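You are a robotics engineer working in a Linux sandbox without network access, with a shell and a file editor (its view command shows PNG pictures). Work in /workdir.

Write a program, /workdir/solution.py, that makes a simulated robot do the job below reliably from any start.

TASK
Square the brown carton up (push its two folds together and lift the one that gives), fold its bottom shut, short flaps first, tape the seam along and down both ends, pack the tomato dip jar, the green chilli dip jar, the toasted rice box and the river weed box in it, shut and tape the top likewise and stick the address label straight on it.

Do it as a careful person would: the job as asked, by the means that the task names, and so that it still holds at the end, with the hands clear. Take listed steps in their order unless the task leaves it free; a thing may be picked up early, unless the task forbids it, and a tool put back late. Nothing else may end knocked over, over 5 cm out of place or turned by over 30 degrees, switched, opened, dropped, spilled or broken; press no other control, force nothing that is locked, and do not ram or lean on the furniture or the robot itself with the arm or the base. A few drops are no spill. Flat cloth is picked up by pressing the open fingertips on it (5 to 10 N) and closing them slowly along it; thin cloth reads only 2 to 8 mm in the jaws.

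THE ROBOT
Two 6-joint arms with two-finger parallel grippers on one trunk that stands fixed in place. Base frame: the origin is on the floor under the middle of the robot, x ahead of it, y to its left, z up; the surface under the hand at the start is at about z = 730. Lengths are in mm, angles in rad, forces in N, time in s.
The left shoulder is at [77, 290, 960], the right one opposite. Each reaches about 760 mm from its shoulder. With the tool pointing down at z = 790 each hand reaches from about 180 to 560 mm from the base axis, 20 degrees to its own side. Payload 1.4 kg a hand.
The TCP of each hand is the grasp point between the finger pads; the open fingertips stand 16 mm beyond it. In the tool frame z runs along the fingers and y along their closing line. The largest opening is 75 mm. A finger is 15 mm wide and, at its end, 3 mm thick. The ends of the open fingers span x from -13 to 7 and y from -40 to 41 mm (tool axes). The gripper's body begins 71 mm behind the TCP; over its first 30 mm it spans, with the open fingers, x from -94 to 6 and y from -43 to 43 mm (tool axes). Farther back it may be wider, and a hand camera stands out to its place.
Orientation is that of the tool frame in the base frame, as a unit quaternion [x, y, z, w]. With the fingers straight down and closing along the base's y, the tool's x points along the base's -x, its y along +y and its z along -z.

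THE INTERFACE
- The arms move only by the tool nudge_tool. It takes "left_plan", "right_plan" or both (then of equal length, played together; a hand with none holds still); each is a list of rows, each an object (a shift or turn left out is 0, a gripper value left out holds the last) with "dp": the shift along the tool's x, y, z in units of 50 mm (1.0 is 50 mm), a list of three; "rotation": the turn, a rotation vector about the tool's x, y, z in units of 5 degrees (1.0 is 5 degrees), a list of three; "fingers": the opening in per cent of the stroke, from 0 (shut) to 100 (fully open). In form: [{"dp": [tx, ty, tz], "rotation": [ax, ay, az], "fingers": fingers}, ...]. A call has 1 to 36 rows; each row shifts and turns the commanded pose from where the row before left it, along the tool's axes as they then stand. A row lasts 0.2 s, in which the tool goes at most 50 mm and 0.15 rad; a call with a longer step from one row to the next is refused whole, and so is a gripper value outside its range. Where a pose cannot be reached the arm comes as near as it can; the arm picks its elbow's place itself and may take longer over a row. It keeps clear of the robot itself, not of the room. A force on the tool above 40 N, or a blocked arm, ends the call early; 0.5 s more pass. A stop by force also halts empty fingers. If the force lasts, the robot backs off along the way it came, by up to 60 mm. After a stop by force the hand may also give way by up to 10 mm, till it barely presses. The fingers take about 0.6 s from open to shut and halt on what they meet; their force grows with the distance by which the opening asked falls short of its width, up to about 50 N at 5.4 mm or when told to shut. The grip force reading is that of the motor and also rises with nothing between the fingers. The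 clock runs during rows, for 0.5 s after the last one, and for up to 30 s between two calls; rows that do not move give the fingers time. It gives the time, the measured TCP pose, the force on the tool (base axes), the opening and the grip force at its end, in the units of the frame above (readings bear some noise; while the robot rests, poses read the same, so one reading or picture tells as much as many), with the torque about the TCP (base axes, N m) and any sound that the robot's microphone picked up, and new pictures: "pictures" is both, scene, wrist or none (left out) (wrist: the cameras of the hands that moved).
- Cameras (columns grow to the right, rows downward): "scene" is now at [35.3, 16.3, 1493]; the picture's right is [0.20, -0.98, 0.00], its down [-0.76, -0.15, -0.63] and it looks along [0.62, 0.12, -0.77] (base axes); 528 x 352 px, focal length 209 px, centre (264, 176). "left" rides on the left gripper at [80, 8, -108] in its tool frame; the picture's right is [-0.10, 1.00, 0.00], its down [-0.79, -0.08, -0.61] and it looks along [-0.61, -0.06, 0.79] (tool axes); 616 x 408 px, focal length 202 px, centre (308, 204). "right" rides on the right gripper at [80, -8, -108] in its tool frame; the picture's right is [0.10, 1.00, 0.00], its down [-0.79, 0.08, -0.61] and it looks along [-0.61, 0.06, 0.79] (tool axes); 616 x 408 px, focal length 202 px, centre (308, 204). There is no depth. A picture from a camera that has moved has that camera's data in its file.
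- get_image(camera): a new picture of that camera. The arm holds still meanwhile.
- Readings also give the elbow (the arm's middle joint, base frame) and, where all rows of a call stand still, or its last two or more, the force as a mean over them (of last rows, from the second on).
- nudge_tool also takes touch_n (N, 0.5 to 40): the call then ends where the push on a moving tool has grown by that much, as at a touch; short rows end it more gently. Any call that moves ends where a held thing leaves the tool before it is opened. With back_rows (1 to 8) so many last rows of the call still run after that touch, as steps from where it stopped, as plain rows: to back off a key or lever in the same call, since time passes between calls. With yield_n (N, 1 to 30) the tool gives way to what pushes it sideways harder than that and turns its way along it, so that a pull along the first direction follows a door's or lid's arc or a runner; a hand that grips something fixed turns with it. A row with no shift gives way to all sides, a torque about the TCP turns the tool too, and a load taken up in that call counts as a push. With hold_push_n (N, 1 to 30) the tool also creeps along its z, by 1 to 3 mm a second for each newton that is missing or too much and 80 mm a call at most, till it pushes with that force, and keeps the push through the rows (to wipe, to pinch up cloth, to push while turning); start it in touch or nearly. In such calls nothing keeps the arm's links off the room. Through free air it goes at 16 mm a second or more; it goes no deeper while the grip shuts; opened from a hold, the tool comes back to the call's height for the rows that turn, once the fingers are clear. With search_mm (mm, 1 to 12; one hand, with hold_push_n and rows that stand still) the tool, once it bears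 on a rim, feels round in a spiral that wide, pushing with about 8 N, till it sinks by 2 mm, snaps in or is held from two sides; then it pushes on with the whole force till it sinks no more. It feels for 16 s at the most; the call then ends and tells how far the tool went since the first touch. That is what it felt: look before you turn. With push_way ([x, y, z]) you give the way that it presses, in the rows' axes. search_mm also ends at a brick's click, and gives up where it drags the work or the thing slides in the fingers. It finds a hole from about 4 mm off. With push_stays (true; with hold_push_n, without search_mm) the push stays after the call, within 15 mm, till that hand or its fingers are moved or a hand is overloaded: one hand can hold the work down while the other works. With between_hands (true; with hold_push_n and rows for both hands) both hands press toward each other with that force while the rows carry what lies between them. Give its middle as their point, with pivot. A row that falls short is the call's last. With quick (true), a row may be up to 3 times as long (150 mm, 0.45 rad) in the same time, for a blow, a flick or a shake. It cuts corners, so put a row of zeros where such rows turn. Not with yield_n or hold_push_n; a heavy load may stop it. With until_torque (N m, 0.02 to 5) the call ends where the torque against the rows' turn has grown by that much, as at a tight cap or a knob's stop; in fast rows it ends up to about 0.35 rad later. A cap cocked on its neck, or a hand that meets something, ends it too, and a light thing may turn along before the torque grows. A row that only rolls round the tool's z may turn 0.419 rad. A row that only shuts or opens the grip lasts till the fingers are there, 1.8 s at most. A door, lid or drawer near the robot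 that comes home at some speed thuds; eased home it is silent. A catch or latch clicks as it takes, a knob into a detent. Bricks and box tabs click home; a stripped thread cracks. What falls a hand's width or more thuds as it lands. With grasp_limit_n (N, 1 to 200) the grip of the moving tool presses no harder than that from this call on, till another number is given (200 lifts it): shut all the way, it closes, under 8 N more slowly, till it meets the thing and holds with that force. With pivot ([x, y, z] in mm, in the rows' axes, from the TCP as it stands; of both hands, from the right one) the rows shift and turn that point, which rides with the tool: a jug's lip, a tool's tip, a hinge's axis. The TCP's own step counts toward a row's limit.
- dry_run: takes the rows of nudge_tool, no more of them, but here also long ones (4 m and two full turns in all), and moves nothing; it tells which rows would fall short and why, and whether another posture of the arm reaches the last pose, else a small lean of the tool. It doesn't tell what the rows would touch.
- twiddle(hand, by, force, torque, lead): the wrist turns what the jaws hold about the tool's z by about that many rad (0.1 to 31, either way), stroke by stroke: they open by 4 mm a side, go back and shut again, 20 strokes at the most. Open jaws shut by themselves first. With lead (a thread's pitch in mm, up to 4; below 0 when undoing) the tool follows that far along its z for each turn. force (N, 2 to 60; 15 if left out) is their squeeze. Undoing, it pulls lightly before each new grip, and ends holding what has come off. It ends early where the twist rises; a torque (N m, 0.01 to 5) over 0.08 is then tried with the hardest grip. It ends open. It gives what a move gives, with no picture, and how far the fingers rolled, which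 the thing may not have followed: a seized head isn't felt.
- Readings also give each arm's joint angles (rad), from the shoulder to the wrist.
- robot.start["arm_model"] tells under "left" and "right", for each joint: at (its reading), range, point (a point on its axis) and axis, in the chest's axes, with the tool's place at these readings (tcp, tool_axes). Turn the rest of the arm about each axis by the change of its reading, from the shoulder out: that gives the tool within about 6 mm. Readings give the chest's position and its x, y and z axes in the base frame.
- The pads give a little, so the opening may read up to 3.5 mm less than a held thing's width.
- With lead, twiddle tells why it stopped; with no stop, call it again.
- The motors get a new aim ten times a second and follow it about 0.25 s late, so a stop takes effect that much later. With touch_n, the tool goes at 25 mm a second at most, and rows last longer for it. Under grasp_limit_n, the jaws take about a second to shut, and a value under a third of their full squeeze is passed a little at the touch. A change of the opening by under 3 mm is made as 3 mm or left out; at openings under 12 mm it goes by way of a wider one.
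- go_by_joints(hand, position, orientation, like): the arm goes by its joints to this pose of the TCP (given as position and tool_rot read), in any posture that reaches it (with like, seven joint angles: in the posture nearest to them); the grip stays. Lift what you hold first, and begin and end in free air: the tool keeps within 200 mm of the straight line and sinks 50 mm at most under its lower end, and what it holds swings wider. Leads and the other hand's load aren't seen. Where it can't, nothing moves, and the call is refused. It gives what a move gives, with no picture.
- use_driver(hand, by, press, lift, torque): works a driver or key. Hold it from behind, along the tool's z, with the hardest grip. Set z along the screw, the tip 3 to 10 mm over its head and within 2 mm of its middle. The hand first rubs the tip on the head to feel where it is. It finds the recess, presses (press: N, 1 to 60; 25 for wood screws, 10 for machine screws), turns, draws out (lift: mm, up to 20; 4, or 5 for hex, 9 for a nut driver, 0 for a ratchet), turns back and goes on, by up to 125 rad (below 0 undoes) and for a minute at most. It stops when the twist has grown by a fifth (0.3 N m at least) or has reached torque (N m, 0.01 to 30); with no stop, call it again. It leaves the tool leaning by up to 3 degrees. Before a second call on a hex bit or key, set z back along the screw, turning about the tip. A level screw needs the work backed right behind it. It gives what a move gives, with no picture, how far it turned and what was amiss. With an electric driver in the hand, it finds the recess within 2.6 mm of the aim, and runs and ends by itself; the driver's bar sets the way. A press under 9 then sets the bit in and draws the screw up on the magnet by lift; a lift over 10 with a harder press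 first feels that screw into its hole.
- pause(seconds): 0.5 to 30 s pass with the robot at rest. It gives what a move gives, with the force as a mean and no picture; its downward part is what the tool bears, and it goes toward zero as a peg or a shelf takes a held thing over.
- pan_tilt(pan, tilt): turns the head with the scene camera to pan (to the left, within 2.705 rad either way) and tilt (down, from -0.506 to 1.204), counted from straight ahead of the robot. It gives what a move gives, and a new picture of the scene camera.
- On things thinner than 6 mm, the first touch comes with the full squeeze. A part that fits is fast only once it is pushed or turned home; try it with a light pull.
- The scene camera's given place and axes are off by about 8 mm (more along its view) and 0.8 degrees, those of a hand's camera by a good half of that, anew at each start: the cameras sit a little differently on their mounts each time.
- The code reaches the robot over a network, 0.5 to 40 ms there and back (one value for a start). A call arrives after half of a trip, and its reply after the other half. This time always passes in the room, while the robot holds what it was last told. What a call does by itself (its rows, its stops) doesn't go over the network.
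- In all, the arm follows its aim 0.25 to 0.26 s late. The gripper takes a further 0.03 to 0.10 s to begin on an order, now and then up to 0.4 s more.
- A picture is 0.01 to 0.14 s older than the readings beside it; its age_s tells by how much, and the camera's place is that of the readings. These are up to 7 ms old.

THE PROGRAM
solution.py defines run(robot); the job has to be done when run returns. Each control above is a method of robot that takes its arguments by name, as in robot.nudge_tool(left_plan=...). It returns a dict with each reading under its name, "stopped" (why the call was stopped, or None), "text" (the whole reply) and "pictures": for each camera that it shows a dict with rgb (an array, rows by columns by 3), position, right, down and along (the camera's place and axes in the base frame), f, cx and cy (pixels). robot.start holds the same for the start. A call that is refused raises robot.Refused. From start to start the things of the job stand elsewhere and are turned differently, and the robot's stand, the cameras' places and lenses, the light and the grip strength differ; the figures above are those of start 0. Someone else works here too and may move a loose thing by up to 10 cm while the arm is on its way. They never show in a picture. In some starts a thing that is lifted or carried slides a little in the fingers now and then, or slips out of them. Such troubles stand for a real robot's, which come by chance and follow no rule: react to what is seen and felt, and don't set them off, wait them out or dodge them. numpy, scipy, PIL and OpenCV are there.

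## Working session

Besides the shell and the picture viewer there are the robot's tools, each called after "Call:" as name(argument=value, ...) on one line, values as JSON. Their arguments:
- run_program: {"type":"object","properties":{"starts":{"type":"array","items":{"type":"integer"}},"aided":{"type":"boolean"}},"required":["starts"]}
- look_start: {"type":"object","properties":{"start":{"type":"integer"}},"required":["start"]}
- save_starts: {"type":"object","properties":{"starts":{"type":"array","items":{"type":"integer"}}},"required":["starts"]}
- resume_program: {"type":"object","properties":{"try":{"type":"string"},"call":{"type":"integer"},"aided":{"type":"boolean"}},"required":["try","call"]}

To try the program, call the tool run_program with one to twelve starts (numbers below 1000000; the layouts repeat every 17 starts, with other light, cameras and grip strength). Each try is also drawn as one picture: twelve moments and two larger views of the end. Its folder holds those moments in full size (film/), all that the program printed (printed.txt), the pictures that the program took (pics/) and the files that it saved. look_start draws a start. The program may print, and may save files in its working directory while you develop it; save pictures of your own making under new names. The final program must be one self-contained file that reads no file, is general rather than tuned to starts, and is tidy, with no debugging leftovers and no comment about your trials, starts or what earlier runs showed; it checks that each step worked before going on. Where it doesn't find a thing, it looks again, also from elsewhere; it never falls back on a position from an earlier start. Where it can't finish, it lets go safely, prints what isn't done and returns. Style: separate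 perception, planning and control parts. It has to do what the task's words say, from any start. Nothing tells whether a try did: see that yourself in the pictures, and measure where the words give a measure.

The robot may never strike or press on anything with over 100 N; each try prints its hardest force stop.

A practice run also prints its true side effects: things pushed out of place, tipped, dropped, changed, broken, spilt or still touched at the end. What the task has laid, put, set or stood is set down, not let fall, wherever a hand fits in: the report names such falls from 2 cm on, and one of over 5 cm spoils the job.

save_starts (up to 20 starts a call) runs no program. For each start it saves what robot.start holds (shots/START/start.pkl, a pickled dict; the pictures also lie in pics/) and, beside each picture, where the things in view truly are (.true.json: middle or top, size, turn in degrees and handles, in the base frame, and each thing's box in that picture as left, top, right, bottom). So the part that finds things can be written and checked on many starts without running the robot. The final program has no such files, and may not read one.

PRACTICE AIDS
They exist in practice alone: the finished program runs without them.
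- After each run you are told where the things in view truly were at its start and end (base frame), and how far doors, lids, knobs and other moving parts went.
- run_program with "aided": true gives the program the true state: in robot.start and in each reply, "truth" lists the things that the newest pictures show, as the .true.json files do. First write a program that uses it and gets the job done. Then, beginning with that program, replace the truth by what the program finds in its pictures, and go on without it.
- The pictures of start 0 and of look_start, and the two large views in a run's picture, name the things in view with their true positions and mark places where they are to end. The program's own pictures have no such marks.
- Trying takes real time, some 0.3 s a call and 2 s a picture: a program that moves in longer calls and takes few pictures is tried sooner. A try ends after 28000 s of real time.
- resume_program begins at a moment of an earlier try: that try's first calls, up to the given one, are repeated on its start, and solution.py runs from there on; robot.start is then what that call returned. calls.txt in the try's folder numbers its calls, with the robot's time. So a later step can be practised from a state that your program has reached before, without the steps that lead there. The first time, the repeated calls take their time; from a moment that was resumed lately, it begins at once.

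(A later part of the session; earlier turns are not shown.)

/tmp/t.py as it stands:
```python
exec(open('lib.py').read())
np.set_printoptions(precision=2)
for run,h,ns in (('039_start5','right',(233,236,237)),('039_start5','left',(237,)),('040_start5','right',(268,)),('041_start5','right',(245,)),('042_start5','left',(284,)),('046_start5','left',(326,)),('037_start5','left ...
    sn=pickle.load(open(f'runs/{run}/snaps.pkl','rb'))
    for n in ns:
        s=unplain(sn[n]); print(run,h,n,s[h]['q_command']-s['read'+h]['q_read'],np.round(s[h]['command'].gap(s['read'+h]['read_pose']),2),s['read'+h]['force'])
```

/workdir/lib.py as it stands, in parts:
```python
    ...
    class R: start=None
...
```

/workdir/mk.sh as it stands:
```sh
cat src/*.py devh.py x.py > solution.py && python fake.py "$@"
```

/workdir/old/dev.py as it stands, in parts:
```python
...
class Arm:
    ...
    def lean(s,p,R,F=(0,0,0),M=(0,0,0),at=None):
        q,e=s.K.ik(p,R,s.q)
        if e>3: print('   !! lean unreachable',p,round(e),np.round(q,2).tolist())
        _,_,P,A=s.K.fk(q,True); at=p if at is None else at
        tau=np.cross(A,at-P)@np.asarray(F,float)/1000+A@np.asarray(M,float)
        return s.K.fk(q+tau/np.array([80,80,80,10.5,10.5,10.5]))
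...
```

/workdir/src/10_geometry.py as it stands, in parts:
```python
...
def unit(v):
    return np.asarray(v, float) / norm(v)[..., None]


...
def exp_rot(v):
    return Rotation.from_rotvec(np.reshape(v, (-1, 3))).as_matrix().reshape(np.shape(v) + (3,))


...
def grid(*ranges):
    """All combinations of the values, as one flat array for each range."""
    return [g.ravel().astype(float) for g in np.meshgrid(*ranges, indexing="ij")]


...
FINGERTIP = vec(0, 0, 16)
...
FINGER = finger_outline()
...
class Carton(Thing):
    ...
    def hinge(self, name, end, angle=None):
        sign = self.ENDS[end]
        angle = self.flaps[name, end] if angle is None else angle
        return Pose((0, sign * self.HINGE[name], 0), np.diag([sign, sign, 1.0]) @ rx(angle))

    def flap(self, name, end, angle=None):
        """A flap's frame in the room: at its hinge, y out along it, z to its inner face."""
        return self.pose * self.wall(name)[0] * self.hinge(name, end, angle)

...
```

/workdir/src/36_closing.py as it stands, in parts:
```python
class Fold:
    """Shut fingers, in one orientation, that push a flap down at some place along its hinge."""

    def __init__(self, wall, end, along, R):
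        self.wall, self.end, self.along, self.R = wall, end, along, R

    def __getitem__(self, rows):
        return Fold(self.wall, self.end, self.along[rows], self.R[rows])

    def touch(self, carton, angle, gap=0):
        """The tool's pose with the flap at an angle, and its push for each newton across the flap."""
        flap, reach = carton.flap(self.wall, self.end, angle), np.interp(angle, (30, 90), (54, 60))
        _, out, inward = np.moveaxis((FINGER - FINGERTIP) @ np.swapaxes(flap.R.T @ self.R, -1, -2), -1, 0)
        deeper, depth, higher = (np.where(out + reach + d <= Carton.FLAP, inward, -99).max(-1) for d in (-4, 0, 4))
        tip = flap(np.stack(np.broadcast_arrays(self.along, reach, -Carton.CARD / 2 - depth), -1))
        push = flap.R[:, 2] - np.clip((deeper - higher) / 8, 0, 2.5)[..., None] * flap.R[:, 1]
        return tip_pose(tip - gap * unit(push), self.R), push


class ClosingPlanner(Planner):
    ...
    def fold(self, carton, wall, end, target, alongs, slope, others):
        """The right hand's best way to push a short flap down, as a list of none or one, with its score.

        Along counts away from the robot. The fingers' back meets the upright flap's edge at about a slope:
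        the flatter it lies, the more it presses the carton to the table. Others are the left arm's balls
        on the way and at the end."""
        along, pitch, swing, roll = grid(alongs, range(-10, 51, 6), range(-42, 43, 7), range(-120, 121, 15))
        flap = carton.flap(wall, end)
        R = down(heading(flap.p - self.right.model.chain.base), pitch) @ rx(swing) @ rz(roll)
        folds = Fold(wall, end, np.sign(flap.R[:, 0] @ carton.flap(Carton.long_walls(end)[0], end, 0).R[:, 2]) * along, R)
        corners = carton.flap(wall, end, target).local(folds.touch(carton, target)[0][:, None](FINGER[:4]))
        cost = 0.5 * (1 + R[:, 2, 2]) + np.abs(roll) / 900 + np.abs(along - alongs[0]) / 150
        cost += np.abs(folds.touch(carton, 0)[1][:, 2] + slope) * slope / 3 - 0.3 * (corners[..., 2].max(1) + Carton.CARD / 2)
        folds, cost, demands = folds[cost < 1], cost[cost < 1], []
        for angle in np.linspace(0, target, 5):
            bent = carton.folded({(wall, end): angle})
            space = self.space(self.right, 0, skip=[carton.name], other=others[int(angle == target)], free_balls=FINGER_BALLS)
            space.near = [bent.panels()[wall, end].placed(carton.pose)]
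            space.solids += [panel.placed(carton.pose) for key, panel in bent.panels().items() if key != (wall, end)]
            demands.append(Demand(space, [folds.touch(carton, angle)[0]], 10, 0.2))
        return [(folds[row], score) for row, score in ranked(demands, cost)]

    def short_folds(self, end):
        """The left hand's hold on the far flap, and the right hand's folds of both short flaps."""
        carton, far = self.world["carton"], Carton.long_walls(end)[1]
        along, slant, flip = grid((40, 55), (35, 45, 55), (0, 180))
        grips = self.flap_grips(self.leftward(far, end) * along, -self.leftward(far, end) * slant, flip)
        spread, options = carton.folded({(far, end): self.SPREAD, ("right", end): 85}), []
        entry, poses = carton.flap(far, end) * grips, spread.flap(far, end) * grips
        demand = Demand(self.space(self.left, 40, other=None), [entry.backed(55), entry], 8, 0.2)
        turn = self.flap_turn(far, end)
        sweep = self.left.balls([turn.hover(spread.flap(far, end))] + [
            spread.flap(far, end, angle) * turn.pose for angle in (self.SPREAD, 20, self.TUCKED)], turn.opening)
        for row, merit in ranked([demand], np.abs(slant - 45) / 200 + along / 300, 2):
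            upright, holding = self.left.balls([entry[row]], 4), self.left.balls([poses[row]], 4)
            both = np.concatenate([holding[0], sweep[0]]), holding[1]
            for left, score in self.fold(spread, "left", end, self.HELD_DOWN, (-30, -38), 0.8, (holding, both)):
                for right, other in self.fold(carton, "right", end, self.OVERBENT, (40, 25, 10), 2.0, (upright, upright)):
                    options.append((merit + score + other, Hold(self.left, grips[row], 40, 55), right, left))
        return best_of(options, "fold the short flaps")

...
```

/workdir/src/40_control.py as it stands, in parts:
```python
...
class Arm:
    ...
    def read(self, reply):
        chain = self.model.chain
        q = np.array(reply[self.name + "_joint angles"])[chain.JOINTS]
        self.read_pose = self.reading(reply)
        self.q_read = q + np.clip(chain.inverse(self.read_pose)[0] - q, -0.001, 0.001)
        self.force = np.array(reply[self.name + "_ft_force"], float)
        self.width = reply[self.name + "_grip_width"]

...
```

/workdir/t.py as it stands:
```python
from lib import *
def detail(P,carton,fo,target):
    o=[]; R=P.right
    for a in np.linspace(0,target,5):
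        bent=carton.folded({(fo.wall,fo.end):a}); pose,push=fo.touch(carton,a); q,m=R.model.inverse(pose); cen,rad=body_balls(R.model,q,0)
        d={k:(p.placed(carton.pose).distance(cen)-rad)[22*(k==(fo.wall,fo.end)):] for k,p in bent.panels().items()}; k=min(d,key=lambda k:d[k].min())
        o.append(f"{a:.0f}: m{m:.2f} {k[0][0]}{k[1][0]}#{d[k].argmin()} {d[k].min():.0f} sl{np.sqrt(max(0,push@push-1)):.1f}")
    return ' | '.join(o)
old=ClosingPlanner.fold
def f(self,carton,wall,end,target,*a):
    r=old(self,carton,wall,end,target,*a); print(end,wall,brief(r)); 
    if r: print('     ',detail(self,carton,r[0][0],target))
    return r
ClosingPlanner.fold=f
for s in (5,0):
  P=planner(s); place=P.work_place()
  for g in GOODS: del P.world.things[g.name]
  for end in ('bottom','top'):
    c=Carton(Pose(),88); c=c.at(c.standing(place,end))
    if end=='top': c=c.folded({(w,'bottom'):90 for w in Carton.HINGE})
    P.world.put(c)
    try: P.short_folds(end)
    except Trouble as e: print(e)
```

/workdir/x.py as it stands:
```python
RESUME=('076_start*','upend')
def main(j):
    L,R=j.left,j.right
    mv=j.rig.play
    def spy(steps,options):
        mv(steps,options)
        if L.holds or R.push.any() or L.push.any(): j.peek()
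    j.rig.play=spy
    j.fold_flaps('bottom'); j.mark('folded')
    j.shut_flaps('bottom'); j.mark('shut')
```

```bash
cd /workdir && python - <<'E'
p='src/36_closing.py'; s=open(p).read()
s=s.replace('''    """Shut fingers, in one orientation, that push a flap down at some place along its hinge."""

    def __init__(self, wall, end, along, R):
        self.wall, self.end, self.along, self.R = wall, end, along, R
''','''    """Shut fingers that push a flap down at some place along its hinge. At first they lean over it."""

    def __init__(self, wall, end, along, R, lean):
        self.wall, self.end, self.along, self.R, self.lean = wall, end, along, R, lean
''').replace("self.along[rows], self.R[rows])","self.along[rows], self.R[rows], self.lean[rows])")
s=s.replace('''        _, out, inward = np.moveaxis((FINGER - FINGERTIP) @ np.swapaxes(flap.R.T @ self.R, -1, -2), -1, 0)
''','''        R = exp_rot(np.multiply.outer(np.radians(self.lean) * np.interp(angle, (20, 90), (1, 0)), flap.R[:, 0])) @ self.R
        _, out, inward = np.moveaxis((FINGER - FINGERTIP) @ np.swapaxes(flap.R.T @ R, -1, -2), -1, 0)
''').replace("unit(push), self.R), push","unit(push), R), push")
s=s.replace("along, pitch, swing, roll = grid(alongs, range(-10, 51, 6), range(-42, 43, 7), range(-120, 121, 15))","along, pitch, swing, roll, lean = grid(alongs, range(-6, 43, 8), range(-32, 33, 8), range(-120, 121, 15), (0, 10 * slope))")
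s=s.replace("* along, R)","* along, R, lean)").replace("grid((40, 55), (35, 45, 55), (0, 180))","grid((55, 62), (45, 52), (0, 180))").replace("np.abs(slant - 45) / 200 + along / 300","slant / 200 + along / 300")
open(p,'w').write(s)
E
python t.py | grep -A1 right;  ./mk.sh 5
```

```text
bottom right Fold(right -40.0 z[ 35.  45. -82.] x[ 28. -89. -37.]) 0.16936163592901776
      0: m0.33 rb#2 19 sl1.4 | 38: m0.46 bb#2 29 sl0.0 | 75: m0.56 fb#48 25 sl0.0 | 112: m0.57 fb#47 19 sl0.0 | 150: m0.53 fb#43 17 sl0.0
--
bottom right Fold(right -40.0 z[ 35.  45. -82.] x[ 28. -89. -37.]) 0.4289461789462282
      0: m0.33 rb#2 19 sl1.4 | 38: m0.46 bb#2 29 sl0.0 | 75: m0.56 fb#48 25 sl0.0 | 112: m0.57 fb#47 19 sl0.0 | 150: m0.53 fb#43 17 sl0.0
--
top right Fold(right -40.0 z[ 35.  45. -82.] x[ 28. -89. -37.]) 0.44926882387851685
      0: m0.33 rt#2 18 sl1.5 | 38: m0.46 rt#3 30 sl0.1 | 75: m0.56 bt#48 18 sl0.0 | 112: m0.57 bt#47 13 sl0.0 | 150: m0.53 bt#43 14 sl0.0
--
top right Fold(right -40.0 z[ 35.  45. -82.] x[ 28. -89. -37.]) 0.44926882387851685
      0: m0.33 rt#2 18 sl1.5 | 38: m0.46 rt#3 30 sl0.1 | 75: m0.56 bt#48 18 sl0.0 | 112: m0.57 bt#47 13 sl0.0 | 150: m0.53 bt#43 14 sl0.0
--
bottom right Fold(right -40.0 z[ 35.  45. -82.] x[ 28. -89. -37.]) 0.18824911196130878
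      0: m0.33 rb#2 19 sl1.4 | 38: m0.47 bb#2 29 sl0.0 | 75: m0.56 fb#48 26 sl0.0 | 112: m0.58 fb#47 20 sl0.0 | 150: m0.53 fb#43 17 sl0.0
--
bottom right Fold(right -40.0 z[ 35.  45. -82.] x[ 28. -89. -37.]) 0.42677537904795126
      0: m0.33 rb#2 19 sl1.4 | 38: m0.47 bb#2 29 sl0.0 | 75: m0.56 fb#48 26 sl0.0 | 112: m0.58 fb#47 20 sl0.0 | 150: m0.53 fb#43 17 sl0.0
--
top right Fold(right -40.0 z[ 35.  45. -82.] x[ 28. -89. -37.]) 0.4474035990787468
      0: m0.34 rt#2 18 sl1.5 | 38: m0.47 rt#3 30 sl0.1 | 75: m0.57 bt#48 18 sl0.0 | 112: m0.58 bt#47 13 sl0.0 | 150: m0.54 bt#43 14 sl0.0
--
top right Fold(right -40.0 z[ 35.  45. -82.] x[ 28. -89. -37.]) 0.4474035990787468
      0: m0.34 rt#2 18 sl1.5 | 38: m0.47 rt#3 30 sl0.1 | 75: m0.57 bt#48 18 sl0.0 | 112: m0.58 bt#47 13 sl0.0 | 150: m0.54 bt#43 14 sl0.0
5 2s ok calls 289
```

Call:
resume_program(try="076_start5", call=191, aided=true)

```text
start 5: the program ran to its end; ended at 249 s after 53 calls; force stops 0; side effects: carton back bottom is still touched; carton right bottom is still touched; picture: runs/079_start5/film.png
truly, at the start (base frame, mm): brown carton middle [442.0, -131.0, 732.0], turned -83.0 degrees; tomato dip jar middle [474.0, 133.0, 763.0], turned -75.0 degrees; brown carton inside top [400.0, -136.0, 808.0], turned -83.0 degrees; green chilli dip jar middle [381.0, 132.0, 763.0], turned -157.0 degrees; toasted rice box middle [627.0, 25.0, 750.0], turned 73.0 degrees; river weed box middle [582.0, 121.0, 747.0], turned -123.0 degrees; address label middle [736.0, 132.0, 805.0], turned -97.0 degrees; brown carton left bottom flap middle [356.0, -112.0, 738.0], turned to 0.0 degrees (shut 90.0, open 0.0); brown carton front bottom flap middle [356.0, -142.0, 732.0], turned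 to 0.0 degrees (shut 90.0, open 0.0); brown carton left wall middle [438.0, -101.0, 738.0], turned to 2.0 degrees (shut 90.0, open 0.0); brown carton back bottom flap middle [376.0, -291.0, 741.0], turned to 0.0 degrees (shut 90.0, open 0.0); black die middle [516.0, 440.0, 742.0], turned -90.0 degrees; brass die middle [516.0, 360.0, 742.0], turned -90.0 degrees; brown carton back wall middle [461.0, -280.0, 741.0], turned to 178.0 degrees (shut 90.0, open 0.0); brown carton left top flap middle [520.0, -91.0, 738.0], turned to 0.0 degrees (shut 90.0, open 0.0); brown carton front top flap middle [528.0, -120.0, 732.0], turned to 0.0 degrees (shut 90.0, open 0.0)
truly, at the end (base frame, mm): brown carton middle [403.0, -171.0, 854.0], turned -54.0 degrees; tomato dip jar middle [464.0, 170.0, 763.0], turned -75.0 degrees; brown carton inside top [465.0, -126.0, 896.0], turned -54.0 degrees; green chilli dip jar middle [381.0, 132.0, 763.0], turned -157.0 degrees; toasted rice box middle [627.0, 25.0, 750.0], turned 73.0 degrees; river weed box middle [582.0, 121.0, 747.0], turned -123.0 degrees; address label middle [736.0, 132.0, 805.0], turned -97.0 degrees; brown carton right bottom flap middle [532.0, -212.0, 927.0], turned to 39.8 degrees (shut 90.0, open 0.0); brown carton back bottom flap middle [558.0, -122.0, 939.0], turned to -13.9 degrees (shut 90.0, open 0.0); brown carton right wall middle [539.0, -236.0, 854.0], turned to 70.1 degrees (shut 90.0, open 0.0); brown carton left bottom flap middle [414.0, -62.0, 936.0], turned to 0.0 degrees (shut 90.0, open 0.0); brown carton back wall middle [550.0, -127.0, 854.0], turned to 109.9 degrees (shut 90.0, open 0.0); brown carton left wall middle [414.0, -62.0, 854.0], turned to 70.1 degrees (shut 90.0, open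 0.0); brown carton front bottom flap middle [403.0, -171.0, 940.0], turned to 0.0 degrees (shut 90.0, open 0.0); brown carton right top flap middle [539.0, -236.0, 771.0], turned to 0.0 degrees (shut 90.0, open 0.0); brown carton back top flap middle [553.0, -125.0, 768.0], turned to -4.7 degrees (shut 90.0, open 0.0)
truly, parts that move: brown carton left bottom flap turns from 90 (shut) to 0 (open) degrees: 0 at the start, 0 to 0 on the way, 0 at the end; brown carton front bottom flap turns from 90 (shut) to 0 (open) degrees: 0 at the start, 0 to 0 on the way, 0 at the end; brown carton left wall turns from 90 (shut) to 0 (open) degrees: 2 at the start, 2 to 85.4 on the way, 70.1 at the end; brown carton back bottom flap turns from 90 (shut) to 0 (open) degrees: 0 at the start, -13.9 to 0 on the way, -13.9 at the end; brown carton back wall turns from 90 (shut) to 0 (open) degrees: 178 at the start, 94.6 to 178 on the way, 109.9 at the end; brown carton left top flap turns from 90 (shut) to 0 (open) degrees: 0 at the start, 0 to 0 on the way, 0 at the end; brown carton front top flap turns from 90 (shut) to 0 (open) degrees: 0 at the start, -0.2 to 0 on the way, -0.2 at the end; brown carton right bottom flap turns from 90 (shut) to 0 (open) degrees: -0 at the start, -0 to 39.8 on the way, 39.8 at the end
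[244] !! Trouble('the right flap did not go down') fold_flaps:2330 push_flap:2363
calls 244
```

```bash
cd /workdir && wc -l src/*.py && cat x.py
```

```text
   540 src/10_geometry.py
   323 src/20_perception.py
   135 src/25_finding.py
   193 src/30_planning.py
   334 src/35_plans.py
    97 src/36_closing.py
   242 src/40_control.py
    88 src/45_eyes.py
   132 src/50_hands.py
   231 src/60_job.py
    93 src/62_closing.py
  2408 total
RESUME=('076_start*','upend')
def main(j):
    L,R=j.left,j.right
    mv=j.rig.play
    def spy(steps,options):
        mv(steps,options)
        if L.holds or R.push.any() or L.push.any(): j.peek()
    j.rig.play=spy
    j.fold_flaps('bottom'); j.mark('folded')
    j.shut_flaps('bottom'); j.mark('shut')
```

```bash
cd /workdir && cat src/62_closing.py src/36_closing.py
```

```text
    # ---------------------------------------------------------------- folding an end shut

    def fold_flaps(self, end):
        """Fold the short flaps in, then crease the long ones over them."""
        near, far = Carton.long_walls(end)

        def plan(carton):
            hold, *_ = chosen = self.plan.short_folds(end)
            return chosen, lambda carton: {self.left: Go(hold.hover(carton.flap(far, end)), hold.opening)}

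        carton, (hold, right, left) = self.approach("carton", plan, spread=Carton.LOOSE)
        self.move(self.left, carton.flap(far, end) * hold.pose, speed=80)
        self.grip_card(hold)
        self.push_flap(right, ClosingPlanner.OVERBENT)
        self.leave_flap(right, 85)
        self.turn_flap(hold, far, end, ClosingPlanner.SPREAD)
        self.push_flap(left, ClosingPlanner.HELD_DOWN)
        self.let_flap_go(hold, far, end, -4)
        hold = self.take_flap(far, end)
        self.turn_flap(hold, far, end, ClosingPlanner.TUCKED)
        self.leave_flap(left, 85)
        self.park(self.right)
        self.turn_flap(hold, far, end, ClosingPlanner.TURNED)
        self.let_flap_go(hold, far, end, 40)
        hold = self.take_flap(near, end)
        self.turn_flap(hold, near, end, ClosingPlanner.TURNED)
        self.let_flap_go(hold, near, end, 40)

    def push_flap(self, fold, target):
        """Push a short flap down with the right hand, while the left one holds the carton against it."""
        key, start = (fold.wall, fold.end), self.carton
        self.go(self.right, fold.touch(start, start.flaps[key], 18)[0], 0)
        self.rig.settle(self.right)
        self.move_all({self.right: fold.touch(start, start.flaps[key])[0], self.left: Go(push=-6 * Z, at=0 * Z)}, speed=60)
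        held, angle, extra = self.left.pose.p, start.flaps[key], 0.0
        for _ in range(18):
            goal = min(angle + 18, target + 5)
            pose, way = fold.touch(self.carton, goal)
            push = np.clip(1.8 + goal / 22 + extra, 0, 14) * way
            self.move_all({self.right: Go(pose, push=push), self.left: Go(push=-push * (1, 1, 0) - 6 * Z, at=0 * Z)}, speed=70)
            carton = start.at(start.pose.moved((self.left.pose.p - held) * (1, 1, 0)))
            angle = carton.pushed_to(*key, self.right.pose)
            self.world.put(carton.folded({key: angle}))
            extra += 0.6 * np.radians(goal - angle) * 60 / self.right.lead_of(unit(way), FINGERTIP)
            if angle > target - 1.5:
                return
        raise Trouble(f"the {fold.wall} flap did not go down")

    def leave_flap(self, fold, rest):
        """Let a pushed flap come back to where it rests, and lift the fingers off it."""
        key, carton = (fold.wall, fold.end), self.carton
        way = [Go(fold.touch(carton, angle)[0], push=0 * Z) for angle in np.linspace(carton.flaps[key], rest, 4)]
        self.move_all({self.right: way + [way[-1].to.moved(40 * Z)], self.left: Go(push=-3 * Z, at=0 * Z)}, speed=80)
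        self.world.put(carton.folded({key: rest}))

    def take_flap(self, wall, end):
        def plan(carton):
            hold = self.plan.flap_turn(wall, end)
            return hold, lambda carton: {self.left: Go(hold.hover(carton.flap(wall, end)), hold.opening)}

        carton, hold = self.approach("carton", plan, spread=Carton.LOOSE)
        self.move(self.left, carton.flap(wall, end) * hold.pose, speed=80)
        self.grip_card(hold)
        return hold

    def turn_flap(self, hold, wall, end, angle, weight=3.0):
        """Turn a gripped flap about its hinge, with some weight on it to keep the carton in place."""
        carton = self.carton
        self.move(hold.arm, [Go(carton.flap(wall, end, step) * hold.pose, push=-weight * Z, at=0 * Z)
                             for step in np.linspace(carton.flaps[wall, end], angle, 5)[1:]], speed=60, spin=0.5)
        self.world.put(carton.folded({(wall, end): angle}))

    def let_flap_go(self, hold, wall, end, rest):
        self.turn_flap(hold, wall, end, rest, 0.0)
        self.release(Hold(hold.arm, hold.pose, 24, hold.way_in))

    def shut_flaps(self, end):
        """Press both long flaps down with the left hand's open fingers, and keep them down."""
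        def plan(carton):
            touch = self.plan.shutting(end)
            return touch, lambda carton: {self.left: Go(touch.pose(self.plan.seam(carton, end), 75 * Z), 75)}

        carton, touch = self.approach("carton", plan, spread=Carton.LOOSE)
        arm, seam, opening = self.left, self.plan.seam(carton, end), 75
        for _ in range(20):
            height = seam.local(arm.pose(touch.tip))[2]
            if height < 3:
                return self.world.put(carton.folded({(wall, end): 90 for wall in Carton.HINGE}))
            opening = min(opening, np.interp(height, (4, 14, 24, 32, 38), (24, 32, 46, 60, 75)))
            push = arm.push + 0.9 * arm.error(touch.tip)
            self.move(arm, Go(touch.pose(seam, max(height - 14, -5) * Z), opening, push * min(1, 20 / norm(push)), touch.tip), speed=70)
        raise Trouble("the long flaps did not go down")


class Fold:
    """Shut fingers that push a flap down at some place along its hinge. At first they lean over it."""

    def __init__(self, wall, end, along, R, lean):
        self.wall, self.end, self.along, self.R, self.lean = wall, end, along, R, lean

    def __getitem__(self, rows):
        return Fold(self.wall, self.end, self.along[rows], self.R[rows], self.lean[rows])

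    def touch(self, carton, angle, gap=0):
        """The tool's pose with the flap at an angle, and its push for each newton across the flap."""
        flap, reach = carton.flap(self.wall, self.end, angle), np.interp(angle, (30, 90), (54, 60))
        R = exp_rot(np.multiply.outer(np.radians(self.lean) * np.interp(angle, (20, 90), (1, 0)), flap.R[:, 0])) @ self.R
        _, out, inward = np.moveaxis((FINGER - FINGERTIP) @ np.swapaxes(flap.R.T @ R, -1, -2), -1, 0)
        deeper, depth, higher = (np.where(out + reach + d <= Carton.FLAP, inward, -99).max(-1) for d in (-4, 0, 4))
        tip = flap(np.stack(np.broadcast_arrays(self.along, reach, -Carton.CARD / 2 - depth), -1))
        push = flap.R[:, 2] - np.clip((deeper - higher) / 8, 0, 2.5)[..., None] * flap.R[:, 1]
        return tip_pose(tip - gap * unit(push), R), push


class ClosingPlanner(Planner):
    """Plans the folding and the taping of the carton's upper end."""
    SPREAD, OVERBENT, HELD_DOWN, TUCKED, TURNED = -16.0, 150.0, 97.0, 48.0, 76.0

    def leftward(self, wall, end):
        """The sign of the way to the left along a long flap."""
        carton = self.world["carton"]
        return -np.sign(carton.flap(wall, end).R[:, 0] @ carton.pose.R[:, 0])

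    def fold(self, carton, wall, end, target, alongs, slope, others):
        """The right hand's best way to push a short flap down, as a list of none or one, with its score.

        Along counts away from the robot. The fingers' back meets the upright flap's edge at about a slope:
        the flatter it lies, the more it presses the carton to the table. Others are the left arm's balls
        on the way and at the end."""
        along, pitch, swing, roll, lean = grid(alongs, range(-6, 43, 8), range(-32, 33, 8), range(-120, 121, 15), (0, 10 * slope))
        flap = carton.flap(wall, end)
        R = down(heading(flap.p - self.right.model.chain.base), pitch) @ rx(swing) @ rz(roll)
        folds = Fold(wall, end, np.sign(flap.R[:, 0] @ carton.flap(Carton.long_walls(end)[0], end, 0).R[:, 2]) * along, R, lean)
        corners = carton.flap(wall, end, target).local(folds.touch(carton, target)[0][:, None](FINGER[:4]))
        cost = 0.5 * (1 + R[:, 2, 2]) + np.abs(roll) / 900 + np.abs(along - alongs[0]) / 150
        cost += np.abs(folds.touch(carton, 0)[1][:, 2] + slope) * slope / 3 - 0.3 * (corners[..., 2].max(1) + Carton.CARD / 2)
        folds, cost, demands = folds[cost < 1], cost[cost < 1], []
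        for angle in np.linspace(0, target, 5):
            bent = carton.folded({(wall, end): angle})
            space = self.space(self.right, 0, skip=[carton.name], other=others[int(angle == target)], free_balls=FINGER_BALLS)
            space.near = [bent.panels()[wall, end].placed(carton.pose)]
            space.solids += [panel.placed(carton.pose) for key, panel in bent.panels().items() if key != (wall, end)]
            demands.append(Demand(space, [folds.touch(carton, angle)[0]], 10, 0.2))
        return [(folds[row], score) for row, score in ranked(demands, cost)]

    def short_folds(self, end):
        """The left hand's hold on the far flap, and the right hand's folds of both short flaps."""
        carton, far = self.world["carton"], Carton.long_walls(end)[1]
        along, slant, flip = grid((55, 62), (45, 52), (0, 180))
        grips = self.flap_grips(self.leftward(far, end) * along, -self.leftward(far, end) * slant, flip)
        spread, options = carton.folded({(far, end): self.SPREAD, ("right", end): 85}), []
        entry, poses = carton.flap(far, end) * grips, spread.flap(far, end) * grips
        demand = Demand(self.space(self.left, 40, other=None), [entry.backed(55), entry], 8, 0.2)
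        turn = self.flap_turn(far, end)
        sweep = self.left.balls([turn.hover(spread.flap(far, end))] + [
            spread.flap(far, end, angle) * turn.pose for angle in (self.SPREAD, 20, self.TUCKED)], turn.opening)
        for row, merit in ranked([demand], slant / 200 + along / 300, 2):
            upright, holding = self.left.balls([entry[row]], 4), self.left.balls([poses[row]], 4)
            both = np.concatenate([holding[0], sweep[0]]), holding[1]
            for left, score in self.fold(spread, "left", end, self.HELD_DOWN, (-30, -38), 0.8, (holding, both)):
                for right, other in self.fold(carton, "right", end, self.OVERBENT, (40, 25, 10), 2.0, (upright, upright)):
                    options.append((merit + score + other, Hold(self.left, grips[row], 40, 55), right, left))
        return best_of(options, "fold the short flaps")

    def flap_turn(self, wall, end):
        """The left hand's hold on the left end of a long flap, by which it turns the flap down."""
        carton = self.world["carton"].folded({("left", end): 90, ("right", end): 90})
        slant, flip = grid(range(60, 91, 5), (0, 180))
        grips = self.flap_grips(self.leftward(wall, end) * 80, -self.leftward(wall, end) * slant, flip, 55)
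        way = [carton.flap(wall, end, angle) * grips for angle in (None, 42, self.TURNED)]
        demands = [Demand(self.space(self.left, 30, put=[carton], other=None), [way[0].backed(55), way[0]], 6, 0.15),
                   Demand(self.space(self.left, 20, skip=[carton.name], other=None), way + [way[1].backed(55)], 10, 0.15)]
        return Hold(self.left, grips[choose("turn a long flap down", demands, np.abs(slant - 85) / 60)], 30, 55)

    @staticmethod
    def seam(carton, end):
        """The frame on the middle of the shut end: x runs along the seam to the left, z up."""
        return Pose(carton.pose((0, Carton.ENDS[end] * Carton.HALF[1], 0)), axes(Z, -carton.pose.R[:, 0]))

    def shutting(self, end):
        """The left hand's fingertips astride the seam, where they hold both long flaps down."""
        seam = self.seam(self.world["carton"], end)
        along, lean = grid((55, 70), range(30, 61, 5))
        R = seam.R @ axes(np.column_stack([-sin(lean), 0 * lean, -cos(lean)]), X)
        touch = Touch(np.column_stack([along, 0 * along, 0 * along]), R, vec(6.5, 0, 16))
        shut = self.world["carton"].folded({(wall, end): 90 for wall in Carton.HINGE})
        demand = Demand(self.space(self.left, 60, touch=[shut], other=None), [touch.pose(seam, h * Z) for h in (75, 0)])
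        row = choose("hold the flaps shut", [demand], np.abs(lean - 45) / 100 + along / 500)
        return Touch(touch.point[row], R[row], touch.tip)
```

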